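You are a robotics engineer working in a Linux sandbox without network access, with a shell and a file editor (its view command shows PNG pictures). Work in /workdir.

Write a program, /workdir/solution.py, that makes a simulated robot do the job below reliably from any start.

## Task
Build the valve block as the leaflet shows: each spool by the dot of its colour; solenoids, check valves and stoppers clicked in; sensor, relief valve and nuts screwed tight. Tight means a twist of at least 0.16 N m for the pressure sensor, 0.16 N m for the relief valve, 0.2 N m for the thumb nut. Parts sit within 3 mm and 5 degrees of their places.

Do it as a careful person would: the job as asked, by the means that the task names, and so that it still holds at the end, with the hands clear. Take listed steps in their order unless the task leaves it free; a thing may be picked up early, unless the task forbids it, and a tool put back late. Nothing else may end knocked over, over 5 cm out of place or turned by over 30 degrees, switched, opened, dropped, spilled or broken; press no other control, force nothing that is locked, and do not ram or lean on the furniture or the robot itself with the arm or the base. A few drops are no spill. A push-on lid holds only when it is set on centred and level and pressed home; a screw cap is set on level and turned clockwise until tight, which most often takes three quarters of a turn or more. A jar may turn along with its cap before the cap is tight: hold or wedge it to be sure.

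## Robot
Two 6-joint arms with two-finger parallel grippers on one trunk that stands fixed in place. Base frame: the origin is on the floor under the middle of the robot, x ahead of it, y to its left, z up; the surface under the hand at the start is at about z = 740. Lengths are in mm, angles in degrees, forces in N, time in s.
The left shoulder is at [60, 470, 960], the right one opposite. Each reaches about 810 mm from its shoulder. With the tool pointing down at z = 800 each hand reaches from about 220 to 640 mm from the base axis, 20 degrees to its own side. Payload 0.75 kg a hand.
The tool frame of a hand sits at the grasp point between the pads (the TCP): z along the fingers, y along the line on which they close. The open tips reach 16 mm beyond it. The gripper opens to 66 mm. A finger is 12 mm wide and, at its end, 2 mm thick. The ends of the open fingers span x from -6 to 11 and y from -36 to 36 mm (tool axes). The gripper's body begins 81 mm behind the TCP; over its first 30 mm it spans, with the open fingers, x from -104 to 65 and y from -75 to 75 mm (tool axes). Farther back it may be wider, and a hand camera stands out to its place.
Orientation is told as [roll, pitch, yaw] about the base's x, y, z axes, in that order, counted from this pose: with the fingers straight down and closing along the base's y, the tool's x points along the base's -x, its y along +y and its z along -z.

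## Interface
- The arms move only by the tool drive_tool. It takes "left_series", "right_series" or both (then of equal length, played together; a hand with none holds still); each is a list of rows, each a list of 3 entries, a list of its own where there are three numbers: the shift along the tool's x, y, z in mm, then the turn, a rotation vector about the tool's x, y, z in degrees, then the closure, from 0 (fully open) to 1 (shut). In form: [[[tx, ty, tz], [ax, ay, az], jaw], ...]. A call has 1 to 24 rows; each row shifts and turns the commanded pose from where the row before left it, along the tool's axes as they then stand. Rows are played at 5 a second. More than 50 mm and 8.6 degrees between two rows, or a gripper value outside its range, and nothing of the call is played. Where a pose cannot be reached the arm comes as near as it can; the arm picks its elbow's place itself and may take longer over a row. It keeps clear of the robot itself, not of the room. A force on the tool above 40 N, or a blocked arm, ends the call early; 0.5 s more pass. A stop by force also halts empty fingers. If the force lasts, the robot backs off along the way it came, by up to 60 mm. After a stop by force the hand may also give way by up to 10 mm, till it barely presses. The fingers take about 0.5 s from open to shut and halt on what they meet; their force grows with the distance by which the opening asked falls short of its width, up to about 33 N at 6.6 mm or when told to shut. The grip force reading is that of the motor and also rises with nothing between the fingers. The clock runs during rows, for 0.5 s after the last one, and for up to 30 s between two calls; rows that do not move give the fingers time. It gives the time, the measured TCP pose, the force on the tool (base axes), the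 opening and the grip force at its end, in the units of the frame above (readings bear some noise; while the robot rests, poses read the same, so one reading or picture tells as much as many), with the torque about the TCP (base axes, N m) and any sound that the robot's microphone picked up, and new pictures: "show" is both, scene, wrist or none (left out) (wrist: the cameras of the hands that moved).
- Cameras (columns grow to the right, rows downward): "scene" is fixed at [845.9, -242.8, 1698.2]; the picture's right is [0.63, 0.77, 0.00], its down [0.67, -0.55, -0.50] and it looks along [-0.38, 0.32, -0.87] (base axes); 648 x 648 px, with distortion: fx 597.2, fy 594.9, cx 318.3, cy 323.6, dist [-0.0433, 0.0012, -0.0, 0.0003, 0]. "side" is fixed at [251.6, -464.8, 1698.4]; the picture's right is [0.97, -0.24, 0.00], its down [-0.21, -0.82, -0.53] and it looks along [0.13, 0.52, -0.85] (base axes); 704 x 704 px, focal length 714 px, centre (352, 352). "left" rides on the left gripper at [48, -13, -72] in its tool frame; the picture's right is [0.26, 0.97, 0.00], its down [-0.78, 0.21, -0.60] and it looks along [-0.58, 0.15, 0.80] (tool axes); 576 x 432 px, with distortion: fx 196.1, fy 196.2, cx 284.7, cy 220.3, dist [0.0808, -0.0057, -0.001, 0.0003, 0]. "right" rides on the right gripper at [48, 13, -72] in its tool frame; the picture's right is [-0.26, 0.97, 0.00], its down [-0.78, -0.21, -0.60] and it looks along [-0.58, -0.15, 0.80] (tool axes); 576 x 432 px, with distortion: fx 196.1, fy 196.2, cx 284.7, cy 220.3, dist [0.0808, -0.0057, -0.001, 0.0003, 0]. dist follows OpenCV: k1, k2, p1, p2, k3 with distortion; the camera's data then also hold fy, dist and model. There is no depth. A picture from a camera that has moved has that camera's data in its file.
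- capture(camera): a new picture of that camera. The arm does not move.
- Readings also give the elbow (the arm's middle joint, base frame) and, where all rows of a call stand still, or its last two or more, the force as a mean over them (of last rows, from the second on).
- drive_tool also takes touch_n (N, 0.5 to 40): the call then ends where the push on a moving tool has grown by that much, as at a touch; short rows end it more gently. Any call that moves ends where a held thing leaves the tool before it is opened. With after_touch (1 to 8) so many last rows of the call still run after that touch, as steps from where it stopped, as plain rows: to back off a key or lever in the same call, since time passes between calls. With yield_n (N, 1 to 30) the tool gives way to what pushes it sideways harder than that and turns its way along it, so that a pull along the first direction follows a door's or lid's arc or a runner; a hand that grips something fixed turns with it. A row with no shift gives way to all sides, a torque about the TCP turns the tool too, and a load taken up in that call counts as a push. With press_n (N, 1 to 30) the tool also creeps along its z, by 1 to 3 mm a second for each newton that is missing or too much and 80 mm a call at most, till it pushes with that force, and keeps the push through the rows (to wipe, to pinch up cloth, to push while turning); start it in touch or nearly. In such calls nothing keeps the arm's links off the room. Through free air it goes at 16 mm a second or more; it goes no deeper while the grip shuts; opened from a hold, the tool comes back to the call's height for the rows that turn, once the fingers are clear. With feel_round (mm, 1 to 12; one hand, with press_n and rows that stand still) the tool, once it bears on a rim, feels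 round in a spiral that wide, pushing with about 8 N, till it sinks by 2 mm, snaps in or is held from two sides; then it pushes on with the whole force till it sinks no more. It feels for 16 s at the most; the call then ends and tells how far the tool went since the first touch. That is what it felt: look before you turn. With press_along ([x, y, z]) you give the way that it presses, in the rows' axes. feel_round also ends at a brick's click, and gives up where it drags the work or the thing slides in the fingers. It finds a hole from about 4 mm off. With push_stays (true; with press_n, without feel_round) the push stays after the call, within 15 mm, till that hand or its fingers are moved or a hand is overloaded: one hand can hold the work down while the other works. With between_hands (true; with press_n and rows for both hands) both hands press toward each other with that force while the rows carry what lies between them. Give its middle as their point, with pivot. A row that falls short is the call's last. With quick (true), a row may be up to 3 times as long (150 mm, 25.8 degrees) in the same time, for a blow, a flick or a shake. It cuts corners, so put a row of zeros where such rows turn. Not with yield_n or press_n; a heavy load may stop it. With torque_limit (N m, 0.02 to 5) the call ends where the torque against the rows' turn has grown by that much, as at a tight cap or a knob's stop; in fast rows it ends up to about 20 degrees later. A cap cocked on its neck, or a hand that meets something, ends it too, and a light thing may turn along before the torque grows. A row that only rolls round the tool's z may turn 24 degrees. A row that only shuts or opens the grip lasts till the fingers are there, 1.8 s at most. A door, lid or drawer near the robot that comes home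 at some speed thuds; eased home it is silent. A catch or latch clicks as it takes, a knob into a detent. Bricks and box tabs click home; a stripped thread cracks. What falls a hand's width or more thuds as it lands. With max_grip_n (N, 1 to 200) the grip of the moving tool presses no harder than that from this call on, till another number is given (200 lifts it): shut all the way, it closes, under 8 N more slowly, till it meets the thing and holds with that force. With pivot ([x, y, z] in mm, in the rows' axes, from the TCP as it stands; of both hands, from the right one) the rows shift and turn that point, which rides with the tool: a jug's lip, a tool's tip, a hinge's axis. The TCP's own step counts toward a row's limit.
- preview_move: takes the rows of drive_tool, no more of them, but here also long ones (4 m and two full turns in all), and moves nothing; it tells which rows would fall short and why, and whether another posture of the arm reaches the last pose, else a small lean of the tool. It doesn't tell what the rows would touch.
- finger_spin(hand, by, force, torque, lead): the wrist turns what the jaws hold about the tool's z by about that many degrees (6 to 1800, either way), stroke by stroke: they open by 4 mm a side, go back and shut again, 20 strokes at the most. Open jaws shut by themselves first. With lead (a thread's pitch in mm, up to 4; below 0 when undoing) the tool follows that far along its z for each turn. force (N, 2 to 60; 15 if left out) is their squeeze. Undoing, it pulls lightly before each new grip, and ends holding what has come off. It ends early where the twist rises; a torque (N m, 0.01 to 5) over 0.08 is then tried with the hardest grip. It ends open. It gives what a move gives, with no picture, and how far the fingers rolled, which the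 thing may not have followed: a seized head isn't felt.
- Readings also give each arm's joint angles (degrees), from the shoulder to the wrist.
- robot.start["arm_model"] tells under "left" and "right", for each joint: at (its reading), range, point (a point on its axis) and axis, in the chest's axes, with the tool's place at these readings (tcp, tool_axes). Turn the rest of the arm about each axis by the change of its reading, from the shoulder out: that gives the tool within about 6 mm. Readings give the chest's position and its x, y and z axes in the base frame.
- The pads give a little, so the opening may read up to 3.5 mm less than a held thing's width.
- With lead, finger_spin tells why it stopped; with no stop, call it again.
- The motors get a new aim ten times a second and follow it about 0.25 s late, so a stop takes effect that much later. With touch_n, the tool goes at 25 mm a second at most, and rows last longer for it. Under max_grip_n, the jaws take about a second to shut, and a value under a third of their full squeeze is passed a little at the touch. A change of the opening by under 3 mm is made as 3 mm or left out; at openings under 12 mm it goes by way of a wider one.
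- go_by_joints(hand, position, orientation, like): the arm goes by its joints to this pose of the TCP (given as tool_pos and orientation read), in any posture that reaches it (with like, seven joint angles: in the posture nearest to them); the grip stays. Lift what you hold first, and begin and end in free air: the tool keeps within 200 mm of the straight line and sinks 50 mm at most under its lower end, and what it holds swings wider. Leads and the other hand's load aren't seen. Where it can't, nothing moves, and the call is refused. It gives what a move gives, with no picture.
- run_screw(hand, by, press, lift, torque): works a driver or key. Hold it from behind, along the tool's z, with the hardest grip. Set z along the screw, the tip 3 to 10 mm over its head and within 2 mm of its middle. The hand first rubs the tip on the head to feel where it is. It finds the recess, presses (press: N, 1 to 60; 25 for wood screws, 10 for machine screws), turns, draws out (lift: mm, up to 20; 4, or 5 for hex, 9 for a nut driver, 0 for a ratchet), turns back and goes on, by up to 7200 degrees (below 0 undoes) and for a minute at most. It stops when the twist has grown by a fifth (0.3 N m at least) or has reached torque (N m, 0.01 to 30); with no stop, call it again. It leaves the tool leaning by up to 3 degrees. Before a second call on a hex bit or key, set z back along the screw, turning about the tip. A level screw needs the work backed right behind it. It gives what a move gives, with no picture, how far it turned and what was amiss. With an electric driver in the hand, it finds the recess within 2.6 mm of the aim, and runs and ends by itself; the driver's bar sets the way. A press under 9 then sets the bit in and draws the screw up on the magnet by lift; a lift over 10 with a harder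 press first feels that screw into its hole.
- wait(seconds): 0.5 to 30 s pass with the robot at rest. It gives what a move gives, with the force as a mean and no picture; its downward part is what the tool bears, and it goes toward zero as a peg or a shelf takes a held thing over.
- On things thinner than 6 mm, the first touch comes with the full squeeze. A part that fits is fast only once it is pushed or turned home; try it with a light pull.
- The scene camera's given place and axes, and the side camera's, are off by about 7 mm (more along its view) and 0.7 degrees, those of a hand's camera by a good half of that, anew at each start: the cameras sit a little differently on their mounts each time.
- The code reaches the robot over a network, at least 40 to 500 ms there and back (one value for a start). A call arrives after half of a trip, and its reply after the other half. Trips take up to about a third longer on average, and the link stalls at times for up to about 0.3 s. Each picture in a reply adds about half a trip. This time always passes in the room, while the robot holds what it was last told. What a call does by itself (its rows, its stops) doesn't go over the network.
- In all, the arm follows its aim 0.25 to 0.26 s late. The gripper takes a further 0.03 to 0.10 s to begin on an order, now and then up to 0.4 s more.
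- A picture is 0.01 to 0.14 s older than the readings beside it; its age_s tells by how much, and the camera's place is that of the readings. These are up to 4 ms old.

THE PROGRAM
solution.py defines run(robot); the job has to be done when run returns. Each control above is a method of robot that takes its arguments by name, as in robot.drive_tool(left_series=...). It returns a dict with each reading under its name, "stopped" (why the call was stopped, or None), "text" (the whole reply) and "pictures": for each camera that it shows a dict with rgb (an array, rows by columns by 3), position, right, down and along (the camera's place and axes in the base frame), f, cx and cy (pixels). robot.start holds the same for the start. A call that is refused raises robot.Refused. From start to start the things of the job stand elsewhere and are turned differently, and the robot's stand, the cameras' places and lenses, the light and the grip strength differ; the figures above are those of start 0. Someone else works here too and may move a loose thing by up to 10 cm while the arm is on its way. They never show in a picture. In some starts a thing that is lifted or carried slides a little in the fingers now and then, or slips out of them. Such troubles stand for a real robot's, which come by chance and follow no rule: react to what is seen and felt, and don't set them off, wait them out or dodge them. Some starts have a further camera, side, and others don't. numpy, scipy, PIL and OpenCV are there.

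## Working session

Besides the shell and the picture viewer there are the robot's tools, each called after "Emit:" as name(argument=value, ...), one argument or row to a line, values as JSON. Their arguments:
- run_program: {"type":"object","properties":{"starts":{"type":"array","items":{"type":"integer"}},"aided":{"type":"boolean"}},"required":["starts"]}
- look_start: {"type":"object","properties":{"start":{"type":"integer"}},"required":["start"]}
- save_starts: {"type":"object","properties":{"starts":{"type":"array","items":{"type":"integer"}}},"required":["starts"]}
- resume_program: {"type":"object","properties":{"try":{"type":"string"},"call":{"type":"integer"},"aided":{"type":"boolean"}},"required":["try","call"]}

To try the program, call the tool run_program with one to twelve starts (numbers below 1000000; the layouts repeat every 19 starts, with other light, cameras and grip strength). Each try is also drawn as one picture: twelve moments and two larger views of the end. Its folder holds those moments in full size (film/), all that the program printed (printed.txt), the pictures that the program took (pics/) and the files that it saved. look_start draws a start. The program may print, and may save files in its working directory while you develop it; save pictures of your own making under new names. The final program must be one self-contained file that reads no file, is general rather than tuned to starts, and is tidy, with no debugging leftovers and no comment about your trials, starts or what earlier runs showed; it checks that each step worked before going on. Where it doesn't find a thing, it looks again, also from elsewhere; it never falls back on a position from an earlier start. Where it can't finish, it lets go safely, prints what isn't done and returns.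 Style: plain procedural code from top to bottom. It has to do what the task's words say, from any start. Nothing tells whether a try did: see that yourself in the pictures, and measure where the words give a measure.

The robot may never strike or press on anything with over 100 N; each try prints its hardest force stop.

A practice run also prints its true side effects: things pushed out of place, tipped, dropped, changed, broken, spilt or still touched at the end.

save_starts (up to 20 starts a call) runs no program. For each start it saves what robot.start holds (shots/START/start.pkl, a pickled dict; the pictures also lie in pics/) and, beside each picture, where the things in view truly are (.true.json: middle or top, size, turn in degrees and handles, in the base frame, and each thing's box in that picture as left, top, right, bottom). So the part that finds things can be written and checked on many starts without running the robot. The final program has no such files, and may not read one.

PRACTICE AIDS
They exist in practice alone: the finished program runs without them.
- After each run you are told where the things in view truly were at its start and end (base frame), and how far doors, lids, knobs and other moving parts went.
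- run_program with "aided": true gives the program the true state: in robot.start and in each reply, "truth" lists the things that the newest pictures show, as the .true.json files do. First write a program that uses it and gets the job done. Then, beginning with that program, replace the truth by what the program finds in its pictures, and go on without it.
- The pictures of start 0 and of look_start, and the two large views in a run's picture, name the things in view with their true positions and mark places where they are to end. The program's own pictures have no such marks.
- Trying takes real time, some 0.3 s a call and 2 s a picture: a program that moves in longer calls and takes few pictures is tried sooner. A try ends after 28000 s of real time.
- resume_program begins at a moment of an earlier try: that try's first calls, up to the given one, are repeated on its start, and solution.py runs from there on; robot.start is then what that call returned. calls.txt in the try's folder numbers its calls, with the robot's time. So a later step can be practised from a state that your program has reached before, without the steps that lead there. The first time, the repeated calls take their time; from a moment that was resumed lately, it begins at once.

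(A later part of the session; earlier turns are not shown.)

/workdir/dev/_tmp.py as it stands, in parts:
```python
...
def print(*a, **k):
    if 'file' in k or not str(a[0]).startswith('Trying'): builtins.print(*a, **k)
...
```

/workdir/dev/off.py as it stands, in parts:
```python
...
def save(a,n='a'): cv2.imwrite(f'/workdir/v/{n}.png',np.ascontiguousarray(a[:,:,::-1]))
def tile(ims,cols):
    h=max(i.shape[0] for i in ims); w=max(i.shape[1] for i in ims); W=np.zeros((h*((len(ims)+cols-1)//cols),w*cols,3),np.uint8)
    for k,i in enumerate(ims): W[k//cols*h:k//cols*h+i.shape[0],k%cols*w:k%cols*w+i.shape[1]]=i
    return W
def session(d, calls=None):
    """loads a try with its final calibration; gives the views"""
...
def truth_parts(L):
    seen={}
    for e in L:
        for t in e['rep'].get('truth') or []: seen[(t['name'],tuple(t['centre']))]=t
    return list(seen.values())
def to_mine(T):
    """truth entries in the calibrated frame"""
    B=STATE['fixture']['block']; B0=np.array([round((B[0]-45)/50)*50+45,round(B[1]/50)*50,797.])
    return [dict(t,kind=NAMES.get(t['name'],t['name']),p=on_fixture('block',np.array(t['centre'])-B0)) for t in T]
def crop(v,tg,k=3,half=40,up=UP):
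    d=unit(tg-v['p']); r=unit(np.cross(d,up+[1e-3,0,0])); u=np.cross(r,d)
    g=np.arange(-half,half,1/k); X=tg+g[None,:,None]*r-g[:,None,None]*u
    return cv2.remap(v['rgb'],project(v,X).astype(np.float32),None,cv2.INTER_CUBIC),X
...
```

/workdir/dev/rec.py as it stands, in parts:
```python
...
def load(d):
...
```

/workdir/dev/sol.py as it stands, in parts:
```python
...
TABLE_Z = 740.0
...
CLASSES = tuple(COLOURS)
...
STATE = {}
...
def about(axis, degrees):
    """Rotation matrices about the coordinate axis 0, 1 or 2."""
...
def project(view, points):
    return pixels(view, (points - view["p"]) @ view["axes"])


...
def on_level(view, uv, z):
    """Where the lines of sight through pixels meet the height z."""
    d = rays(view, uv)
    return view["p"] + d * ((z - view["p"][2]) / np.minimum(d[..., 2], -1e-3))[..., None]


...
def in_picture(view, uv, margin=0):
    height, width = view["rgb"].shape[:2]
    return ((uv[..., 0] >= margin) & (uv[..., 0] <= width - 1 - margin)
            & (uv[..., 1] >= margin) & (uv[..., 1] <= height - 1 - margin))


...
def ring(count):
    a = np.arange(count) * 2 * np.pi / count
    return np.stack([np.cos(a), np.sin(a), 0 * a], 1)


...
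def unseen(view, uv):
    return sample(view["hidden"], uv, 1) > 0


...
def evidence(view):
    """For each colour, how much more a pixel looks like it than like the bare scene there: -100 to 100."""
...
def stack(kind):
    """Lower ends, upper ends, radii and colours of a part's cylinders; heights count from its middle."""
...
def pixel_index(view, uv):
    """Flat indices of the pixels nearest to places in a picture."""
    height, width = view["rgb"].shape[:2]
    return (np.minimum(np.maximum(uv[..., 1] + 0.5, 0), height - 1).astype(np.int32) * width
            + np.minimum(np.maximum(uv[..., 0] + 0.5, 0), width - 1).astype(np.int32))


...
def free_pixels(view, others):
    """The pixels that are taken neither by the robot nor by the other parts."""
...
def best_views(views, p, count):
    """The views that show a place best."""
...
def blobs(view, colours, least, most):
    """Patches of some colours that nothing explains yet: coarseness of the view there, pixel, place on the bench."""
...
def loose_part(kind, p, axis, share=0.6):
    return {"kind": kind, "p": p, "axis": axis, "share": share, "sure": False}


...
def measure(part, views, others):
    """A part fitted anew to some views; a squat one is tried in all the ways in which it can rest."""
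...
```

View /tmp/v.png

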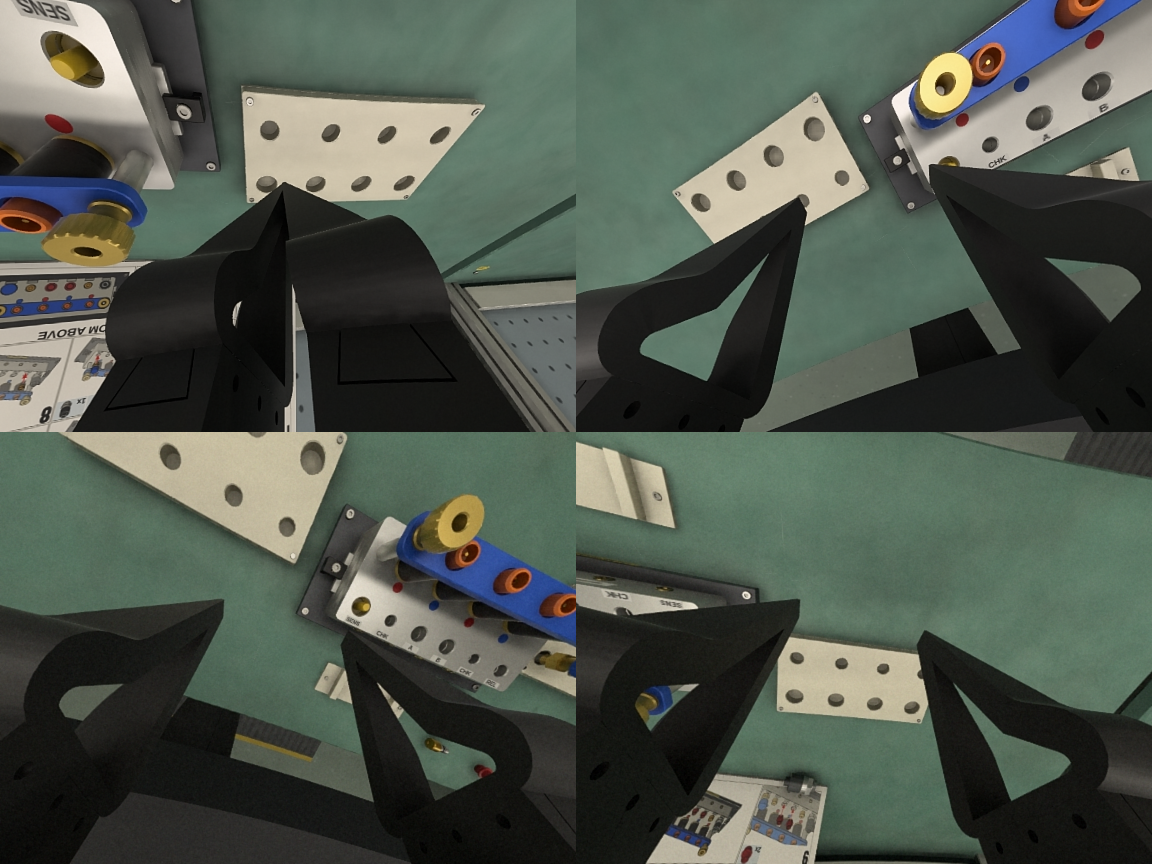

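View /workdir/runs/034_start222/film/11_1510s.png

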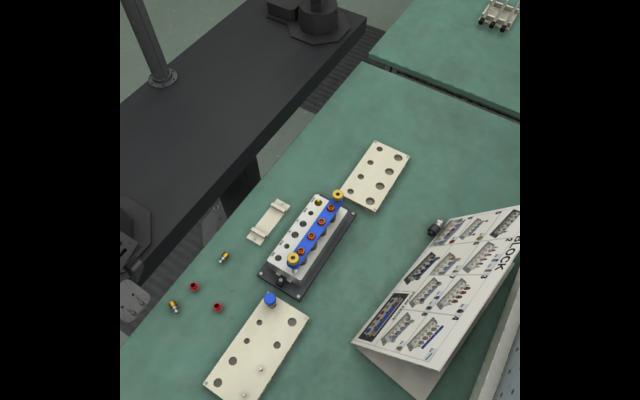

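```bash
cd /workdir && cat src/35_bench.py; cat dev/off.py; sed -n 60,145p src/15_world.py
```

```text
# ---------------------------------------------------------------- colours and the bench

def bench_grid(step):
    block = STATE["fixture"]["block"]
    xs, ys = np.arange(block[0] - 320, block[0] + 480, step), np.arange(block[1] - 800, block[1] + 800, step)
    return np.stack(np.meshgrid(xs, ys, [TABLE_Z], indexing="ij"), -1)[:, :, 0]


def balance_colours(views):
    """Finds each camera's colour gains from the mat round the block."""
    grid = bench_grid(12).reshape(-1, 3)
    grid = grid[(np.abs(grid[:, :2] - STATE["fixture"]["block"][:2]) < [200, 550]).all(1)]
    for camera in {view["camera"] for view in views}:
        seen = []
        for view in views:
            if view["camera"] == camera:
                uv = project(view, grid)
                seen.append(sample(view["rgb"], uv[in_picture(view, uv, 2) & ~unseen(view, uv)]) + 1.0)
        seen = np.concatenate(seen + [MAT_RGB[None]])
        green = seen[:, 1] / np.maximum(seen[:, 0], 0.9 * seen[:, 2]) * (seen[:, 1] > 50)
        STATE["gain"][camera] = MAT_RGB / np.median(seen[green >= np.percentile(green, 95) - 0.07], 0)


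def likelihoods(view):
    """Log likelihood of each pixel under each colour."""
    if "colour table" not in STATE:
        red, blue, level = np.meshgrid(np.arange(80) * 0.03 - 0.9, np.arange(90) * 0.03 - 1.6, np.arange(32) * 0.1 + 2.5,
                                       indexing="ij")
        STATE["colour table"] = np.array([
            10 * (-np.log(su * sw * (high - low)) - 4 * np.log(1 + (((red - u) / su) ** 2 + ((blue - w) / sw) ** 2) / 6)
                  - 3 * np.log(1 + ((level - np.clip(level, low, high)) / 0.2) ** 2)).ravel()
            for u, su, w, sw, low, high in COLOURS.values()]).round().astype(np.int16)
        STATE["colour table"][CLASSES.index("hole")] = STATE["colour table"][-2:].max(0)
    smooth = cv2.GaussianBlur(view["rgb"].astype(np.float32), (0, 0), 0.6)
    r, g, b = cv2.split(cv2.log(smooth * STATE["gain"][view["camera"]].astype(np.float32) + 10))
    code = ((np.clip((r - g + 0.915) / 0.03, 0, 79).astype(np.int32) * 90 + np.clip((b - g + 1.615) / 0.03, 0, 89).astype(np.int32)) * 32
            + np.clip((np.maximum(np.maximum(r, g), b) - 2.45) / 0.1, 0, 31).astype(np.int32))
    return STATE["colour table"].take(code, 1)


def box_points(pose, half):
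    edge = np.linspace(-1, 1, 7)
    rim = np.array([(x, y, 0) for x in edge for y in edge if max(abs(x), abs(y)) == 1]) * np.append(half, 0)
    top = pose[:3] + rim @ about(2, pose[3]).T
    return np.vstack([top, top * [1, 1, 0] + UP * TABLE_Z])


def leaflet_points(pose, local):
    return np.append(pose[..., :2], pose[..., :1] * 0 + TABLE_Z, -1)[..., None, :] + local @ back(about(2, pose[..., 2]))


def fixture_depth(view):
    """How far each pixel's line of sight runs till it meets the table or a fixture."""
    height, width = view["rgb"].shape[:2]
    ways = rays(view, np.stack(np.meshgrid(np.arange(0.5, width, 2), np.arange(0.5, height, 2)), -1)).astype(np.float32)
    depth = (TABLE_Z - view["p"][2]) / np.minimum(ways[..., 2], -0.01)
    for pose, half, _ in fixed_boxes():
        covered, frame = outline(view, box_points(pose, half), 3)[::2, ::2] > 0, about(2, pose[3])
        sides = np.array([[-half[0], -half[1], -200], [half[0], half[1], 0]]) - (view["p"] - pose[:3]) @ frame
        meets = sides[:, None] / (ways[covered] @ frame + 1e-9)
        entry = meets.min(0).max(1)
        depth[covered] = np.where((entry > 0) & (entry < meets.max(0).min(1)), np.minimum(depth[covered], entry), depth[covered])
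    return cv2.resize(depth.astype(np.float32), (width, height), interpolation=0)


def evidence(view):
    """For each colour, how much more a pixel looks like it than like the bare scene there: -100 to 100."""
    if "evidence" not in view:
        like = likelihoods(view)
        coarse = np.stack(np.meshgrid(*(np.arange(0, size, 4.0) + 1.5 for size in like.shape[:0:-1])), -1)
        spot = on_level(view, coarse, TABLE_Z)[..., :2]
        low, high = STATE["bench"]
        bench = cv2.resize(((spot > low) & (spot < high)).all(-1).astype(np.uint8), like.shape[:0:-1], interpolation=0)
        if "leaflet" in STATE:
            profile = ((0, 0), (LEAFLET_LEAN / 2, LEAFLET_HEIGHT / 2), (LEAFLET_LEAN, LEAFLET_HEIGHT), (LEAFLET_DEPTH, 0))
            corners = np.array([(x, y * LEAFLET_HALF, z) for y in np.linspace(-1, 1, 7) for x, z in profile])
            bench[outline(view, leaflet_points(STATE["leaflet"], corners), 4) > 0] = 0
        front = on_fixture("block", [(x, y, z) for y in (-85, -30, 30, 85) for x, z in ((-48, -15), (-48, -45), (-64, -45))])
        ground = {"tray": 1 - bench, "steel": 1 - bench, "black": 1 - bench, "red": 0 * bench, "blue": 0 * bench}
        for pose, half, colour in fixed_boxes():
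            covered = outline(view, box_points(pose, half), 2)
            for name in {"tray": ("tray",), "steel": ("steel", "black", "tray"), "black": ("black",)}[colour]:
                ground[name] = ground[name] | covered
        for y in BORE_Y:
            covered = outline(view, on_fixture("block", ring(8) * 6 + [DOT_X, y, 0]), 2)
            ground["red"], ground["blue"] = ground["red"] | covered, ground["blue"] | covered
        bare = np.maximum(like[0], -40)
        for name, covered in ground.items():
            bare = np.where(covered, np.maximum(bare, like[CLASSES.index(name)]), bare)
        rival = np.maximum(like.max(0) - 25, bare)
        view["evidence"] = np.clip(3 * (like - rival), -100, 100).astype(np.int8)
        black = view["evidence"][CLASSES.index("black")]
        black[(black < 0) & ((view["rgb"] * STATE["gain"][view["camera"]]).max(2) < MIRRORED_MAT)] = 0
        view["depth"] = fixture_depth(view)
        view["bench"] = bench & ~outline(view, front, 2) if view["p"][0] < front[:, 0].max() else bench
    return view["evidence"]


def mat_pixels(view):
    """1 where a pixel looks like the mat, -1 where it doesn't, 0 where the robot hides it."""
    like = likelihoods(view)
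    return np.where(view["hidden"], 0, np.sign(like[0] - like[1:].max(0))).astype(np.float32)


def find_bench(views):
    """Finds the mat's extent, the cells where it was seen bare, and the leaflet's stand."""
    grid, mats = bench_grid(6), [mat_pixels(view) for view in views]
    votes = np.array([sample(mat, project(view, grid)) * (rays(view, project(view, grid))[..., 2] < -0.35)
                      for view, mat in zip(views, mats)])
    bare = (votes > 0.5).sum(0) > 0.3 * (votes < -0.5).sum(0)
    labels, _ = ndimage.label(ndimage.binary_opening(bare, np.ones((4, 4))))
    mat = labels == np.bincount(labels[labels > 0]).argmax()
    rows, columns = (np.nonzero(mat.sum(k) > 0.2 * mat.sum(k).max())[0] for k in (1, 0))
    block = STATE["fixture"]["block"]
    STATE["bench"] = (np.maximum(grid[rows[0], columns[0], :2], block[:2] + BENCH_LOW),
                      np.minimum(grid[rows[-1], columns[-1], :2], block[:2] + BENCH_HIGH))

    across = np.linspace(-1, 1, 9) * (LEAFLET_HALF - 6)
    card = np.array([(h * LEAFLET_LEAN, y, h * LEAFLET_HEIGHT) for h in (0.02, 0.1, 0.5, 0.95) for y in across])
    round_it = np.array([(x, y, 0) for x in (-6, -25) for y in across]
                        + [(x, side * (LEAFLET_HALF + y), 0) for x in (3, 20) for y in (6, 20) for side in (1, -1)])
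    sign = np.append(-np.ones(len(card)), np.ones(len(round_it)))

    def score(poses):
        points = leaflet_points(poses, np.vstack([card, round_it]))
        return sum(sample(mat, project(view, points)) @ sign for view, mat in zip(views, mats))

    poses = np.stack(np.meshgrid(block[0] + np.arange(110, 380, 22), block[1] + np.arange(-300, 301, 50), np.arange(-24, 25, 8)), -1)
    poses = poses.reshape(-1, 3)
    random = np.random.default_rng(0)
    for size in (1, 1, 0.5, 0.5, 0.25, 0.15):
        poses = poses[np.argsort(-score(poses))[:6]]
        poses = np.vstack([poses, (poses + random.normal(size=(25, 6, 3)) * [10, 25, 4] * size).reshape(-1, 3)])
    STATE["leaflet"] = poses[score(poses).argmax()]
    STATE["heights"] = height_map()


import os; os.environ['OPENBLAS_NUM_THREADS']='1'
import sys,pickle,time,json,glob; sys.path.insert(0,'/workdir/dev')
from sol import *; import sol
from rec import load, rgb
np.set_printoptions(precision=2,suppress=True,linewidth=170)
class Fake:
    def __init__(s,st): s.start=st
def shot(s):
    d=pickle.load(open(f'/workdir/shots/{s}/start.pkl','rb')); begin(Fake(d)); return d
def truth(s):
    seen={}
    for f in glob.glob(f'/workdir/shots/{s}/pics/*.true.json'):
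        for t in json.load(open(f))['things']: seen[(t['name'],tuple(t['centre']))]=t
    return list(seen.values())
def pic(p): return dict(p,rgb=rgb(p))
def save(a,n='a'): cv2.imwrite(f'/workdir/v/{n}.png',np.ascontiguousarray(a[:,:,::-1]))
def tile(ims,cols):
    h=max(i.shape[0] for i in ims); w=max(i.shape[1] for i in ims); W=np.zeros((h*((len(ims)+cols-1)//cols),w*cols,3),np.uint8)
    for k,i in enumerate(ims): W[k//cols*h:k//cols*h+i.shape[0],k%cols*w:k%cols*w+i.shape[1]]=i
    return W
def session(d, calls=None):
    """loads a try with its final calibration; gives the views"""
    L=load(d); A,S=pickle.load(open(d+'/cal.pkl','rb')); STATE.clear(); ARM.update(A); STATE.update(S)
    for k in [k for k in STATE if isinstance(k,tuple)]: del STATE[k]
    for a in ARM.values(): a['calibrated']=True; a['barred']=[]
    V=[]
    for e in L:
        take_readings(e['rep'])
        if calls is not None and e['n'] not in calls: continue
        for c,p in e['rep']['pictures'].items():
            v=make_view(pic(p),c); v['n']=e['n']; v['note']=e['note']; v['truth']=e['rep'].get('truth'); V.append(v)
    return V,L
NAMES={'shift solenoid':'solenoid','oil strainer':'strainer','port stopper':'stopper','thumb nut':'nut','pressure sensor':'sensor','retaining strap':'strap'}
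def truth_parts(L):
    seen={}
    for e in L:
        for t in e['rep'].get('truth') or []: seen[(t['name'],tuple(t['centre']))]=t
    return list(seen.values())
def to_mine(T):
    """truth entries in the calibrated frame"""
    B=STATE['fixture']['block']; B0=np.array([round((B[0]-45)/50)*50+45,round(B[1]/50)*50,797.])
    return [dict(t,kind=NAMES.get(t['name'],t['name']),p=on_fixture('block',np.array(t['centre'])-B0)) for t in T]
def crop(v,tg,k=3,half=40,up=UP):
    d=unit(tg-v['p']); r=unit(np.cross(d,up+[1e-3,0,0])); u=np.cross(r,d)
    g=np.arange(-half,half,1/k); X=tg+g[None,:,None]*r-g[:,None,None]*u
    return cv2.remap(v['rgb'],project(v,X).astype(np.float32),None,cv2.INTER_CUBIC),X
def overlay(v,part,k=4,half=40,up=UP):
    im,X=crop(v,part['p'],k,half,up); t,c=cast(part,v['p'],unit(X-v['p'])); t=np.minimum(t,1e4)
    e=(c!=np.roll(c,1,0))|(c!=np.roll(c,1,1))|(np.abs(t-np.roll(t,1,0))>3)|(np.abs(t-np.roll(t,1,1))>3)
    o=im.copy(); o[e]=(255,255,255); return im,o
        cells, xy = patch(shoulder, SHOULDER_RADIUS)
        heights[cells] = np.where(np.linalg.norm(xy - shoulder[:2], axis=-1) < SHOULDER_RADIUS, shoulder[2] + 40, heights[cells])
    leaflet = STATE.get("leaflet")
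    if leaflet is None:
        behind = CORNER[0] + np.arange(CELLS[0]) * CELL - STATE["fixture"]["block"][0] - 140
        return np.maximum(heights, TABLE_Z + np.clip(behind * LEAFLET_HEIGHT / LEAFLET_LEAN, 0, LEAFLET_HEIGHT)[:, None])
    cells, xy = patch(leaflet, 320)
    local = (xy - leaflet[:2]) @ about(2, leaflet[2])[:2, :2]
    inside = (np.abs(local[..., 1]) < LEAFLET_HALF + 6) & (local[..., 0] < LEAFLET_DEPTH + 6)
    slope = np.clip((local[..., 0] + 6) * LEAFLET_HEIGHT / LEAFLET_LEAN, 0, LEAFLET_HEIGHT)
    heights[cells] = np.maximum(heights[cells], TABLE_Z + slope * inside)
    return heights


def obstacles(*without, further=()):
    """The grown height maps of the fixtures, of all parts but some, and of some further ones."""
    heights = STATE["heights"].copy()
    for part in but(STATE["loose"] + STATE["fitted"], *without) + list(further):
        cells, xy = patch(part["p"], half_length(part["kind"]) + 12)
        above = np.concatenate([xy, np.full(xy.shape[:2] + (1,), 1000.0)], -1)
        heights[cells] = np.maximum(heights[cells], 1000 - cast(part, above, -UP + 0 * above)[0])
    return grown(heights)


def height_at(heights, points):
    """The values of a map at the cells under some points."""
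    row, column = (((points[..., k] - CORNER[k]) / CELL + 0.5).astype(np.int32) for k in (0, 1))
    return heights.reshape((-1,) + heights.shape[2:]).take(row * CELLS[1] + column, 0, mode="clip")


def in_sight(heights, points, eye):
    """Tells for each point whether the line to an eye passes over everything in a height map."""
    way = unit(eye - points)
    line = points[..., None, :] + way[..., None, :] * np.geomspace(8, 400, 24)[:, None]
    return ((line[..., 2] > height_at(heights, line)) | (line[..., 2] > eye[..., 2:])).all(-1)


def grown(heights):
    """The height map grown by each of the margins."""
    maps = []
    for margin in MARGINS:
        cells = int(round(margin / CELL + 0.1))
        disc = cv2.getStructuringElement(cv2.MORPH_ELLIPSE, (2 * cells + 1,) * 2)
        maps.append(cv2.dilate(heights.astype(np.float32), disc) + np.float32(0.5 * margin))
    return np.stack(maps, -1)


def clearance(maps, points):
    """The margin that each set of points keeps from everything in the maps; negative in a collision."""
    clear = (points[..., 2, None] > height_at(maps, points)).all(-2).sum(-1)
    return np.array((-1.0,) + MARGINS)[clear]


def finger_points(opening):
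    """Points on both fingers in the tool frame."""
    points = []
    for z in (16, 12, 8, 4, 0, -6, -12, -18, -25, -33, -42, -52, -63, -75):
        low, high, thick = (np.interp(z, FINGER[:, 0], FINGER[:, k]) for k in (1, 2, 3))
        middle = (low + high) / 2
        outer = [(middle + (x - middle) * 0.8, thick) for x in (low, middle, high)]
        points += [(x, opening / 2 + y, z) for x, y in [(low, 0), (high, 0)] + outer]
    return np.array([np.array(points) * [1, side, 1] for side in (1, -1)])


def body_points(hand):
    if "body" not in ARM[hand]:
        points = []
        for low, high in BODY:
            axes = [np.linspace(a, b, int((b - a) / 19) + 2) for a, b in zip(low, high)]
            grid = np.stack(np.meshgrid(*axes), -1).reshape(-1, 3)
            points.append(grid[((grid == low) | (grid == high)).any(1)])
        ARM[hand]["body"] = np.concatenate(points) * [1, -SIDE[hand], 1]
    return ARM[hand]["body"]


def arm_clearance(hand, maps, q, extra):
    """Clearance of the gripper's body, the forearm and further points in the tool frame, at many postures."""
    tool, rooms = np.concatenate([body_points(hand), extra.reshape(-1, 3)]).astype(np.float32), []
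    for some in np.array_split(q, len(q) // 200 + 1):
        elbow, wrist, p, axes = (a.astype(np.float32) for a in arm_points(hand, some))
        forearm = wrist[:, None] + (elbow - wrist)[:, None] * np.linspace(0, 1, 9, dtype=np.float32)[:, None]
        forearm = (forearm[:, :, None] + (ring(4) * 30 - UP * 35).astype(np.float32)).reshape(len(some), 36, 3)
        rooms.append(clearance(maps, np.concatenate([p[:, None] + tool @ back(axes), forearm], 1)))
    return np.concatenate(rooms)
```

```bash
cd /workdir && cat > t101.py <<'EOF'
import sys; sys.path.insert(0,'dev')
from off import *
d='runs/034_start222'
V,L=session(d,list(range(378,399)))
print(STATE['leaflet'],STATE['fixture']['block'])
T=[t for t in to_mine(truth_parts(L[375:])) if t['kind']=='sensor']; print([(t['p'],t.get('turn'),t.get('size')) for t in T])
v=[v for v in V if v['n']==387][0]
p=on_level(v,np.array([[800-576,782-432.]]),TABLE_Z+12)[0]; print(p,(p[:2]-STATE['leaflet'][:2])@about(2,STATE['leaflet'][2])[:2,:2])
known=V[0]['note']['loose']+V[0]['note']['fitted']
ims=[]
for v in V:
    uv=project(v,p)
    if in_picture(v,uv,5) and not unseen(v,uv):
        free_pixels(v,known); e=evidence(v)
        im,X=crop(v,p,2,45); idx=pixel_index(v,project(v,X))
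        b=e[CLASSES.index('black')].take(idx); m=v['bench'].take(idx)
        o=np.stack([np.clip(b.astype(int)*2.5,0,255),m*80,np.clip(-b.astype(int),0,255)],-1).astype(np.uint8)
        ims+=[im,o]
        print(v['n'],[(round(s,2),pl.round()) for s,px,pl in blobs(v,[CLASSES.index('black')],170,2500) if np.linalg.norm(pl-p)<60])
save(tile(ims,6))
part=loose_part('sensor',p,np.array([0,1.,0]))
vs=best_views(V,p,4); print([v['n'] for v in vs])
for ax in ring(8):
    r=measure({**part,'axis':ax},vs,known); print(r['p'],r['axis'],r['share'],r['seen'])
EOF
python3 t101.py
```

```text
[ 685.19 -153.93   -9.25] [ 443.57 -200.13  796.16   -0.33]
[]
[699.93   6.36 752.  ] [-11.22 160.57]
381 []
382 []
383 []
384 []
386 []
387 []
388 []
392 [(np.float64(3.56), array([690., -11., 758.]))]
394 [(np.float64(3.2), array([690., -22., 758.]))]
[386, 384, 381, 382]
[677.73   8.63 751.32] [ 0.96  0.22 -0.17] -0.3707428384799098 0.5813866245033729
[692.86  -1.18 752.48] [-0.13  0.99 -0.  ] -0.19967447253940576 0.5394856241457523
[695.06  -7.16 753.65] [-0.4   0.92 -0.  ] -0.1219572490119163 0.45229837552112157
[691.61  -2.76 754.35] [-0.57  0.8   0.17] -0.1605481046497109 0.4461468571036658
[692.66  -1.2  763.02] [-0.74  0.67 -0.01] -0.1344890490991235 0.4638304364439784
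[702.81   7.38 752.4 ] [-0.25 -0.97  0.  ] 0.008731177253082388 0.37270486265903086
[702.73   7.43 752.45] [-0.24 -0.97  0.  ] 0.003874954794940698 0.3659954734062618
[698.71   8.34 752.52] [-0.05 -1.    0.  ] -0.11132811103618441 0.4252019649531909
```

View /workdir/v/a.png

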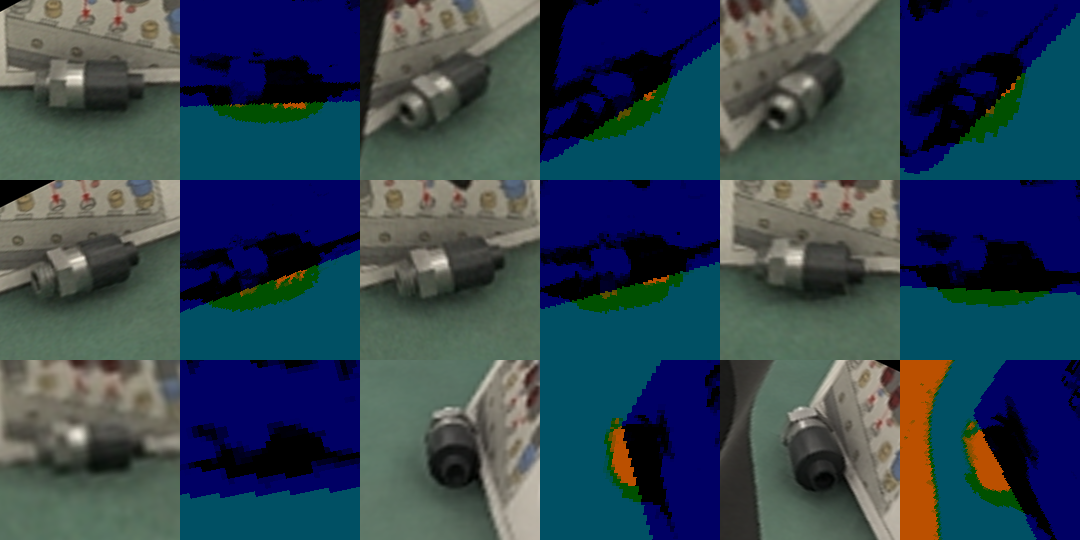

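```bash
cd /workdir && echo ==224; grep -n 'TROUBLE' runs/034_start224/log.txt | cut -c1-120; n=$(grep -n 'stopper did not come up' runs/034_start224/log.txt | head -1 | cut -d: -f1); sed -n "$((n-22)),$((n+75))p" runs/034_start224/log.txt | grep -v 'PIC $' | cut -c1-190
```

```text
==224
848:[534|1427]   TROUBLE the check valve slipped in the fingers
1019:[625|1651]   TROUBLE the stopper did not come up
1038:[635|1672]   TROUBLE the arm was stopped on its way: stopped in row 1 (right hand): the held thing left the tool; t
1085:[653|1717]   TROUBLE the stopper slipped in the fingers
1118:[669|1762]   TROUBLE the stopper slipped in the fingers
1151:[685|1806]   TROUBLE the stopper slipped in the fingers
1193:[704|1862]   TROUBLE the stopper slipped in the fingers
1234:[722|1910]   TROUBLE the stopper slipped in the fingers
1284:[743|1969]   TROUBLE the stopper slipped in the fingers
1316:[758|2017]   TROUBLE the stopper slipped in the fingers
1348:[773|2057]   TROUBLE the stopper slipped in the fingers
1380:[788|2100]   TROUBLE the stopper slipped in the fingers
1416:[807|2153]   TROUBLE the stopper slipped in the fingers
1440:[820|2191]   TROUBLE the stopper slipped in the fingers
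[614|1631]   review [2] <stopper 462,-150,751 t0 y0 sh0.54>
[614|1631]    measure <stopper 462,-149,751 t12 y-85 sh0.65 sn0.85> 2 e 0.0,-1.3,0.9 t11 y147
[614|1631]   = look_before False 
[614|1631]  best_move [<stopper 462,-149,751 t12 y-85 sh0.65>] [<stopper 425,18,798 t0 y0>]
[614|1631]   = best_move <right stopper 462,-149,751 b-15 cost 0/4 -> seat 425,18,798> 
[614|1631]  look_before <right stopper 462,-149,751 b-15 cost 0/4 -> seat 425,18,798>
[615|1633]   . r 0 10.0,-148.4,22.4 m 0.6,1.1,2.2 F 0,2,-0 T-0.01 w65.9     
[616|1635]   review [2] <stopper 462,-149,751 t12 y-85 sh0.65>
[616|1635]    measure <stopper 462,-149,750 t12 y-88 sh0.70 sn0.81> 2 e 0.1,-1.3,1.1 t11 y147
[616|1635]   = look_before True 
[616|1635]  take_up <right stopper 462,-149,750 b-15 cost 0/4 -> seat 425,18,798>
[617|1638]   . r 6 11.1,-151.3,-9.1 m 1.3,1.0,-0.2 F -0,1,1 T-0.03 w34.0     
[618|1640]   . r 5 11.1,-150.5,-24.3 m 1.3,1.9,1.6 F 1,1,1 T-0.01 w34.0     
[619|1641]   . r 1 10.8,-150.7,-26.5 m 1.1,1.8,1.1 F 1,1,1 T0.02 w34.0     
[620|1642]   . r 3 11.8,-151.5,-25.9 m 2.1,0.9,1.7 F 2,1,3 T0.07 w13.6     
[621|1645]   . r 6 11.4,-153.0,-23.6 m -0.4,-1.4,-42.7 F 22,18,-24 T0.00 w13.7     e 0.8,1.4,-1.1 t6 y145
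[622|1646]   . r 0 11.7,-153.2,-21.9 m -0.1,-1.6,-41.0 F -1,-0,-2 T0.06 w13.6     e 0.4,1.6,-2.8 t7 y145
[623|1647]   . r 1 11.6,-153.0,-21.8 m -0.2,0.1,0.1 F 0,0,-2 T0.01 w13.4     e 0.6,1.5,-2.9 t6 y145
[624|1648]   . r 2 11.3,-153.4,-21.9 m -0.4,-0.3,-0.0 F -1,-1,0 T0.01 w22.5     e 0.9,1.9,-2.8 t6 y146
[625|1651]   . r 6 13.7,-153.9,22.8 m 1.3,-0.5,-0.3 F 1,1,-2 T0.01 w22.5     
[625|1651]   TROUBLE the stopper did not come up
[625|1651]  best_move [<stopper 464,-150,750 t12 y-90 sh0.60>] [<stopper 425,18,798 t0 y0>]
[625|1651]   = best_move <right stopper 464,-150,750 b-15 cost 0/4 -> seat 425,18,798> 
[625|1651]  look_before <right stopper 464,-150,750 b-15 cost 0/4 -> seat 425,18,798>
[626|1652]   . r 0 14.0,-153.6,23.4 m 1.6,-0.2,0.3 F 1,1,-0 T0.03 w22.5     
[628|1658]   review [2] <stopper 464,-150,750 t12 y-90 sh0.60>
[628|1658]    measure <stopper 464,-150,751 t0 y0 sh0.65 sn0.75> 2 e 0.1,-0.2,0.5 t6 y146
[628|1658]   = look_before True 
[628|1658]  take_up <right stopper 464,-150,751 b-15 cost 0/4 -> seat 425,18,798>
[629|1661]   . r 7 11.7,-148.9,-7.6 m 0.2,0.4,0.4 F -0,-0,1 T-0.01 w34.0     
[630|1663]   . r 5 12.1,-148.6,-24.5 m 0.6,0.6,0.4 F -0,-0,0 T0.04 w34.0     
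[631|1665]   . r 3 11.8,-148.5,-25.8 m 0.3,0.7,-0.8 F 2,-0,4 T-0.01 w13.6     
[632|1667]   . r 6 11.0,-151.1,-21.1 m -0.9,-2.2,-40.2 F 20,14,-19 T0.05 w13.6     e 1.0,2.6,-4.3 t7 y145
[632|1667]  put_in right <stopper 425,18,798 t0 y0> -0.6,0.8,0.0
[633|1668]   . r 15 18.4,-146.9,26.5 m 45.5,-165.7,-30.2 F 2,-0,0 T-0.04 w0.0 stopped in row 1 (right hand): the held thing left the tool; the commanded pose is now the   PIC nt
[634|1670]   . r 0 18.8,-147.1,26.5 m 45.8,-165.9,-30.1 F 2,1,-0 T-0.03 w0.0     nt
[635|1672]   . r 6 17.4,-147.6,56.6 m -0.4,-0.5,0.1 F -1,-0,-2 T0.01 w0.0     nt
[635|1672]   TROUBLE the arm was stopped on its way: stopped in row 1 (right hand): the held thing left the tool; the commanded pose is now the measured one
[636|1674]  . r 6 16.2,-147.6,99.7 m 0.3,-0.1,-1.9 F 0,-0,-1 T0.05 w0.0     
[636|1674]  search stopper
[639|1683]   measure <stopper 464,-150,753 t127 y-37 sh0.59 sn1.03> 3 e 0.3,0.3,-1.2 t14 y145
[639|1683]    loose <stopper 464,-150,753 t127 y-37 sh0.59>
[639|1683]  best_move [<stopper 464,-150,753 t127 y-37 sh0.59>] [<stopper 425,18,798 t0 y0>]
[639|1683]   = best_move <right stopper 464,-150,753 b-120*[ 0 14] cost 0/33 -> table 354,113,750> 
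[639|1683]  look_before <right stopper 464,-150,753 b-120*[ 0 14] cost 0/33 -> table 354,113,750>
[640|1686]   . r 0 -5.0,-96.5,108.5 m -0.5,-1.6,0.1 F -2,-2,-1 T0.03 w65.9     
[642|1692]   review [2] <stopper 464,-150,753 t127 y-37 sh0.59>
[642|1692]    measure <stopper 465,-150,752 t0 y0 sh0.59 sn0.94> 2 e -0.2,-0.1,-0.3 t14 y145
[642|1692]   = look_before False 
[642|1692]  best_move [<stopper 465,-150,752 t0 y0 sh0.59>] [<stopper 425,18,798 t0 y0>]
[642|1692]   = best_move <right stopper 465,-150,752 b-15 cost 0/3 -> seat 425,18,798> 
[642|1692]  look_before <right stopper 465,-150,752 b-15 cost 0/3 -> seat 425,18,798>
[643|1694]   . r 0 -2.5,-165.4,13.6 m 0.4,1.6,1.4 F 0,0,-1 T-0.04 w65.9     
[644|1699]   review [2] <stopper 465,-150,752 t0 y0 sh0.59>
[644|1699]    measure <stopper 464,-150,754 t17 y-150 sh0.60 sn0.88> 2 e 0.4,0.1,-2.7 t14 y145
[644|1699]   = look_before False 
[644|1699]  best_move [<stopper 464,-150,754 t17 y-150 sh0.60>] [<stopper 425,18,798 t0 y0>]
[644|1699]   = best_move <right stopper 464,-150,754 b-7 cost 0/4 -> seat 425,18,798> 
[644|1699]  look_before <right stopper 464,-150,754 b-7 cost 0/4 -> seat 425,18,798>
[645|1700]   . r 0 11.7,-148.7,20.4 m -0.3,0.7,-0.5 F -1,0,-1 T0.02 w65.9     
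[646|1702]   review [2] <stopper 464,-150,754 t17 y-150 sh0.60>
[646|1702]    measure <stopper 464,-150,751 t16 y-174 sh0.63 sn0.87> 2 e -0.1,-0.1,0.1 t14 y145
[646|1702]   = look_before False 
[646|1702]  best_move [<stopper 464,-150,751 t16 y-174 sh0.63>] [<stopper 425,18,798 t0 y0>]
[646|1702]   = best_move <right stopper 464,-150,751 b-15 cost 0/6 -> seat 425,18,798> 
[646|1702]  look_before <right stopper 464,-150,751 b-15 cost 0/6 -> seat 425,18,798>
[647|1704]   . r 0 -0.9,-145.4,22.3 m 1.0,2.9,1.1 F 1,-1,-1 T-0.03 w65.9     
[648|1706]   review [2] <stopper 464,-150,751 t16 y-174 sh0.63>
[648|1706]    measure <stopper 464,-150,752 t18 y-157 sh0.59 sn0.86> 2 e 0.2,-0.0,-0.9 t14 y145
[648|1706]   = look_before True 
[648|1706]  take_up <right stopper 464,-150,751 b-15 cost 0/6 -> seat 425,18,798>
[649|1709]   . r 6 0.3,-150.1,-10.0 m -1.3,-0.2,-1.0 F -2,-0,1 T-0.02 w21.1     
[650|1711]   . r 5 4.8,-150.2,-26.0 m -1.3,-0.2,-0.7 F -2,-1,1 T-0.03 w21.1     
[651|1713]   . r 3 6.2,-150.2,-25.5 m -0.0,-0.2,-0.2 F -3,-2,2 T0.00 w13.4     
[652|1716]   . r 6 -5.2,-149.7,17.5 m 0.9,0.4,-0.3 F -0,0,0 T0.01 w0.0 stopped in row 6 (right hand): the held thing left the tool; the commanded pose is now the    nt
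[653|1717]   . r 0 -5.4,-149.8,17.4 m 0.7,0.3,-0.4 F -0,-1,-0 T-0.02 w0.0     nt
[653|1717]   TROUBLE the stopper slipped in the fingers
[654|1719]  . r 6 -16.5,-149.6,61.0 m 1.2,0.2,0.4 F 3,2,-0 T0.00 w0.0     
[654|1719]  search stopper
[658|1732]   measure <stopper 464,-150,750 t90 y-44 sh0.54 sn0.98> 4 e 0.6,0.1,1.2 t18 y145
[658|1732]    loose <stopper 464,-150,750 t90 y-44 sh0.54>
[658|1732]  best_move [<stopper 464,-150,750 t90 y-44 sh0.54>] [<stopper 425,18,798 t0 y0>]
```

```bash
cd /workdir && echo ==204; grep -n 'TROUBLE' runs/034_start204/log.txt | cut -c1-150; n=$(grep -n 'TROUBLE' runs/034_start204/log.txt | tail -1 | cut -d: -f1); sed -n "$((n-22)),$((n+2))p" runs/034_start204/log.txt | cut -c1-190
```

```text
==204
68:[39|217]   TROUBLE the red spool slipped in the fingers
421:[226|595]   TROUBLE the strap slipped in the fingers
613:[360|842]   TROUBLE the arm was stopped on its way: stopped in row 5 (right hand): the held thing left the tool; the commanded pose is now the mea
867:[525|1200]   TROUBLE the arm was stopped on its way: stopped in row 6 (left hand): the held thing left the tool; the commanded pose is now the mea
1151:[705|1559]   TROUBLE the arm was stopped on its way: stopped in row 6 (left hand): the held thing left the tool; the commanded pose is now the me
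[692|1529]   . r 2 -28.2,-17.8,20.7 m -0.8,0.2,0.7 F -0,2,-8 T0.00 w13.6     e -0.1,-0.4,0.5 t0 y-130
[693|1530]   . r 2 -29.0,-18.0,20.7 m -1.6,-0.0,0.7 F -1,0,1 T-0.01 w22.4     e 0.8,-0.1,0.6 t0 y-130
[694|1532]   . r 7 -29.5,-17.9,64.4 m -0.4,0.1,-1.2 F 0,-0,-1 T-0.01 w22.4    PIC e 0.0,0.0,0.0 t0 y-130
[694|1532]  best_move [<stopper 358,-125,751 t0 y0 sh0.66>] [<stopper 414,117,798 t0 y0>]
[694|1532]   = best_move <left stopper 358,-125,751 b-23 cost 0/3 -> seat 414,117,798> 
[694|1532]  look_before <left stopper 358,-125,751 b-23 cost 0/3 -> seat 414,117,798>
[695|1533]   . l 0 -142.6,460.7,221.3 m -0.3,-0.2,-1.6 F 0,-0,0 T0.01 w0.0     
[696|1538]   . r 20 -142.8,-661.0,224.0 m -0.5,-2.0,1.1 F 1,-1,0 T-0.03 w22.4     
[697|1544]   . l 24 -70.9,-194.5,28.2 m -0.5,0.6,1.2 F -2,4,1 T-0.02 w66.0    PIC 
[698|1546]   . l 9 -87.0,-222.5,20.5 m -2.1,0.2,0.5 F -2,5,0 T-0.03 w66.0    PIC 
[698|1546]   review [2] <stopper 358,-125,751 t0 y0 sh0.66>
[698|1546]    measure <stopper 358,-125,751 t0 y0 sh0.59 sn1.05> 2 e -0.9,0.2,0.2 t0 y-81
[698|1546]   = look_before True 
[698|1546]  take_up <left stopper 358,-125,751 b-23 cost 0/3 -> seat 414,117,798>
[699|1549]   . l 6 -84.2,-222.0,-8.4 m 0.7,1.2,-0.2 F -0,0,1 T-0.02 w33.8     
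[700|1551]   . l 5 -86.1,-219.8,-30.2 m -1.1,3.4,-5.0 F -2,5,2 T0.02 w33.8     
[701|1552]   . l 3 -86.1,-220.6,-29.5 m -1.0,2.6,-4.3 F -2,3,0 T-0.03 w12.6     
[702|1554]   . l 6 -86.0,-219.2,13.6 m -0.1,1.3,-1.8 F -0,-0,-1 T0.07 w12.6     e 2.3,-4.7,0.0 t1 y-83
[702|1554]  put_in left <stopper 414,117,798 t0 y0> 0.7,0.7,0.0
[703|1556]   . l 10 -20.7,-90.6,103.7 m 10.5,-111.8,50.1 F 1,0,0 T0.01 w0.0 stopped in row 6 (left hand): the held thing left the tool; the commanded pose is now the   thud PIC nt
[704|1557]   . l 0 -21.1,-89.9,103.5 m 10.1,-111.1,49.8 F -1,1,-1 T0.02 w0.0     nt
[705|1559]   . l 6 -21.0,-90.0,131.4 m -0.1,-0.2,-2.1 F -0,-0,-2 T0.06 w0.0     nt
[705|1559]   TROUBLE the arm was stopped on its way: stopped in row 6 (left hand): the held thing left the tool; the commanded pose is now the measured one
[706|1561]  . l 6 -21.5,-91.1,174.0 m -0.4,-1.0,-2.4 F 0,-1,-1 T-0.01 w0.0     
[706|1561]  search stopper
```

```bash
cd /workdir && for d in runs/0[23]*_start*; do s=${d##*start}; if [ $((s % 19)) = 15 ] && [ -f $d/log.txt ]; then echo == $d; grep -A7 -E 'take_up <(right|left) stopper 4[56][0-9],-1[45][0-9]' $d/log.txt | head -9 | cut -c1-170; fi; done; python3 - <<'EOF'
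import json,glob
for f in glob.glob('/workdir/shots/15/pics/*scene.true.json'):
    for t in json.load(open(f))['things']:
        if 'stopper' in t['name']: print(t)
EOF
```

```text
== runs/022_start15
== runs/023_start15
[358|938]   take_up <right stopper 463,-149,752 b0 cost 0/12 -> table 494,-475,751>
[359|941]    . r 7 9.9,-145.2,-8.9 m 0.3,0.9,0.9 F 1,-0,1 T0.05 w33.6     
[360|942]    . r 5 8.9,-145.6,-26.6 m -0.6,0.5,0.2 F -0,0,1 T0.03 w33.6     
[361|944]    . r 3 8.8,-145.7,-26.6 m -0.7,0.4,0.2 F -1,0,3 T-0.03 w13.7     
[362|946]    . r 6 7.4,-144.6,17.1 m -1.3,1.0,-1.3 F 0,1,-2 T0.01 w13.7     e 0.5,-0.4,0.6 t12 y146
[362|946]   put_down right <stopper 494,-475,751 t0 y0> 0.0,1.0,0.0
[363|949]    . r 13 45.3,-476.1,17.4 m 0.3,-1.1,0.1 F 3,0,-2 T0.02 w13.5    PIC e 1.2,0.2,-0.8 t12 y56
[364|950]    . r 4 45.1,-475.8,-19.7 m 0.2,-0.8,1.0 F 1,-1,1 T0.00 w13.5     e 1.4,0.8,-0.7 t12 y56
== runs/025_start34
[564|1479]  take_up <right stopper 463,-149,752 b-7 cost 0/5 -> seat 426,18,798>
[565|1482]   . r 6 9.9,-151.7,-6.7 m 0.5,0.6,1.2 F 2,0,1 T0.01 w33.9     
[566|1484]   . r 5 6.9,-152.4,-27.0 m -2.5,-0.2,-2.1 F 0,-0,1 T0.01 w33.9     
[567|1486]   . r 3 7.5,-152.0,-26.8 m -1.8,0.2,-2.0 F 0,1,2 T0.04 w13.7     
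[568|1488]   . r 6 6.7,-152.1,16.7 m -0.9,-0.1,-1.4 F 1,-0,-2 T0.01 w13.7     e 0.4,-0.8,-0.0 t12 y146
[568|1488]  put_in right <stopper 426,18,798 t0 y0> -0.5,0.9,0.0
[569|1491]   . r 15 -28.7,19.2,53.8 m -1.8,0.6,-1.1 F -4,-5,-0 T0.05 w13.7    PIC e -1.1,-1.5,-0.9 t3 y86
[569|1491]   lead_in right stopper 426.8,18.9,826.0
== runs/027_start53
[562|1437]  take_up <right stopper 463,-150,751 b-15 cost 0/2 -> seat 426,18,798>
[563|1440]   . r 6 10.4,-148.8,-8.3 m 0.8,0.9,-0.2 F 0,1,0 T-0.07 w34.1     
[564|1442]   . r 5 8.1,-150.4,-25.3 m -1.5,-0.7,-0.1 F -0,-0,0 T0.00 w34.1     
[565|1443]   . r 3 7.7,-150.1,-25.3 m -1.9,-0.3,-0.2 F 0,-1,3 T-0.02 w13.8     
[566|1445]   . r 6 7.3,-150.1,18.7 m -0.3,-0.2,-1.0 F 0,-0,-1 T0.01 w13.8     e 0.5,0.9,0.7 t13 y148
[566|1445]  put_in right <stopper 426,18,798 t0 y0> -0.6,0.8,0.0
[567|1449]   . r 13 -29.3,17.9,57.3 m -1.2,-0.1,-0.1 F -2,-4,-0 T0.03 w13.8    PIC e 0.2,-0.9,0.1 t13 y96
[567|1449]   lead_in right stopper 425.6,18.0,828.5
== runs/033_start91
== runs/034_start205
[666|1609]  take_up <right stopper 463,-149,752 b-15 cost 0/5 -> seat 425,19,798>
[667|1612]   . r 6 10.4,-153.5,-7.5 m 0.7,-0.1,0.1 F -0,-0,1 T-0.04 w33.7     
[668|1614]   . r 5 9.8,-153.5,-23.9 m 0.1,-0.1,0.7 F -1,-1,1 T0.02 w33.7     
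[669|1615]   . r 3 11.0,-153.3,-24.4 m 1.4,0.1,0.2 F -1,-1,2 T-0.05 w13.4     
[670|1618]   . r 6 11.7,-153.7,19.1 m 0.7,-0.4,-1.5 F 1,0,-2 T0.00 w13.4     e 0.5,-0.1,-0.7 t13 y148
[670|1618]  put_in right <stopper 425,19,798 t0 y0> -0.6,0.8,0.0
[671|1621]   . r 13 -29.2,19.7,60.0 m -1.5,1.4,2.2 F -3,-5,-0 T0.03 w13.4    PIC e -0.6,-0.4,-1.2 t2 y95
[671|1621]   lead_in right stopper 425.6,19.0,828.9
== runs/034_start224
[616|1635]  take_up <right stopper 462,-149,750 b-15 cost 0/4 -> seat 425,18,798>
[617|1638]   . r 6 11.1,-151.3,-9.1 m 1.3,1.0,-0.2 F -0,1,1 T-0.03 w34.0     
[618|1640]   . r 5 11.1,-150.5,-24.3 m 1.3,1.9,1.6 F 1,1,1 T-0.01 w34.0     
[619|1641]   . r 1 10.8,-150.7,-26.5 m 1.1,1.8,1.1 F 1,1,1 T0.02 w34.0     
[620|1642]   . r 3 11.8,-151.5,-25.9 m 2.1,0.9,1.7 F 2,1,3 T0.07 w13.6     
[621|1645]   . r 6 11.4,-153.0,-23.6 m -0.4,-1.4,-42.7 F 22,18,-24 T0.00 w13.7     e 0.8,1.4,-1.1 t6 y145
[622|1646]   . r 0 11.7,-153.2,-21.9 m -0.1,-1.6,-41.0 F -1,-0,-2 T0.06 w13.6     e 0.4,1.6,-2.8 t7 y145
[623|1647]   . r 1 11.6,-153.0,-21.8 m -0.2,0.1,0.1 F 0,0,-2 T0.01 w13.4     e 0.6,1.5,-2.9 t6 y145
--
{'name': 'port stopper', 'centre': [260.0, -235.0, 751.0], 'size': [21.0, 21.0, 22.0], 'yaw': 145.0, 'tilt': 0, 'foot_top_z': [740.0, 761.0], 'box': [174, 379, 189, 397]}
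{'name': 'port stopper', 'centre': [455.0, -150.0, 752.0], 'size': [21.0, 21.0, 22.0], 'yaw': 147.0, 'tilt': 11, 'foot_top_z': [738.0, 765.0], 'box': [324, 381, 339, 395]}
```

```bash
cd /workdir && cat > t102.py <<'EOF'
import sys; sys.path.insert(0,'dev')
from off import *
d='runs/034_start224'
V,L=session(d,[613,614,627,628,641,642,644,646,656,657,658,660])
p=np.array([463,-150,750.])
save(tile([crop(v,p,4,30)[0] for v in V],5)); print([v['n'] for v in V]); print(STATE['fixture'])
EOF
python3 t102.py
```

```text
[613, 614, 627, 628, 641, 642, 644, 646, 656, 657, 658]
{'block': array([452.62,  -0.17, 796.55,  -0.13]), 'short tray': array([498.15, 274.56, 756.89,  -0.19]), 'long tray': array([ 496.64, -280.25,  755.89,   -0.16])}
```

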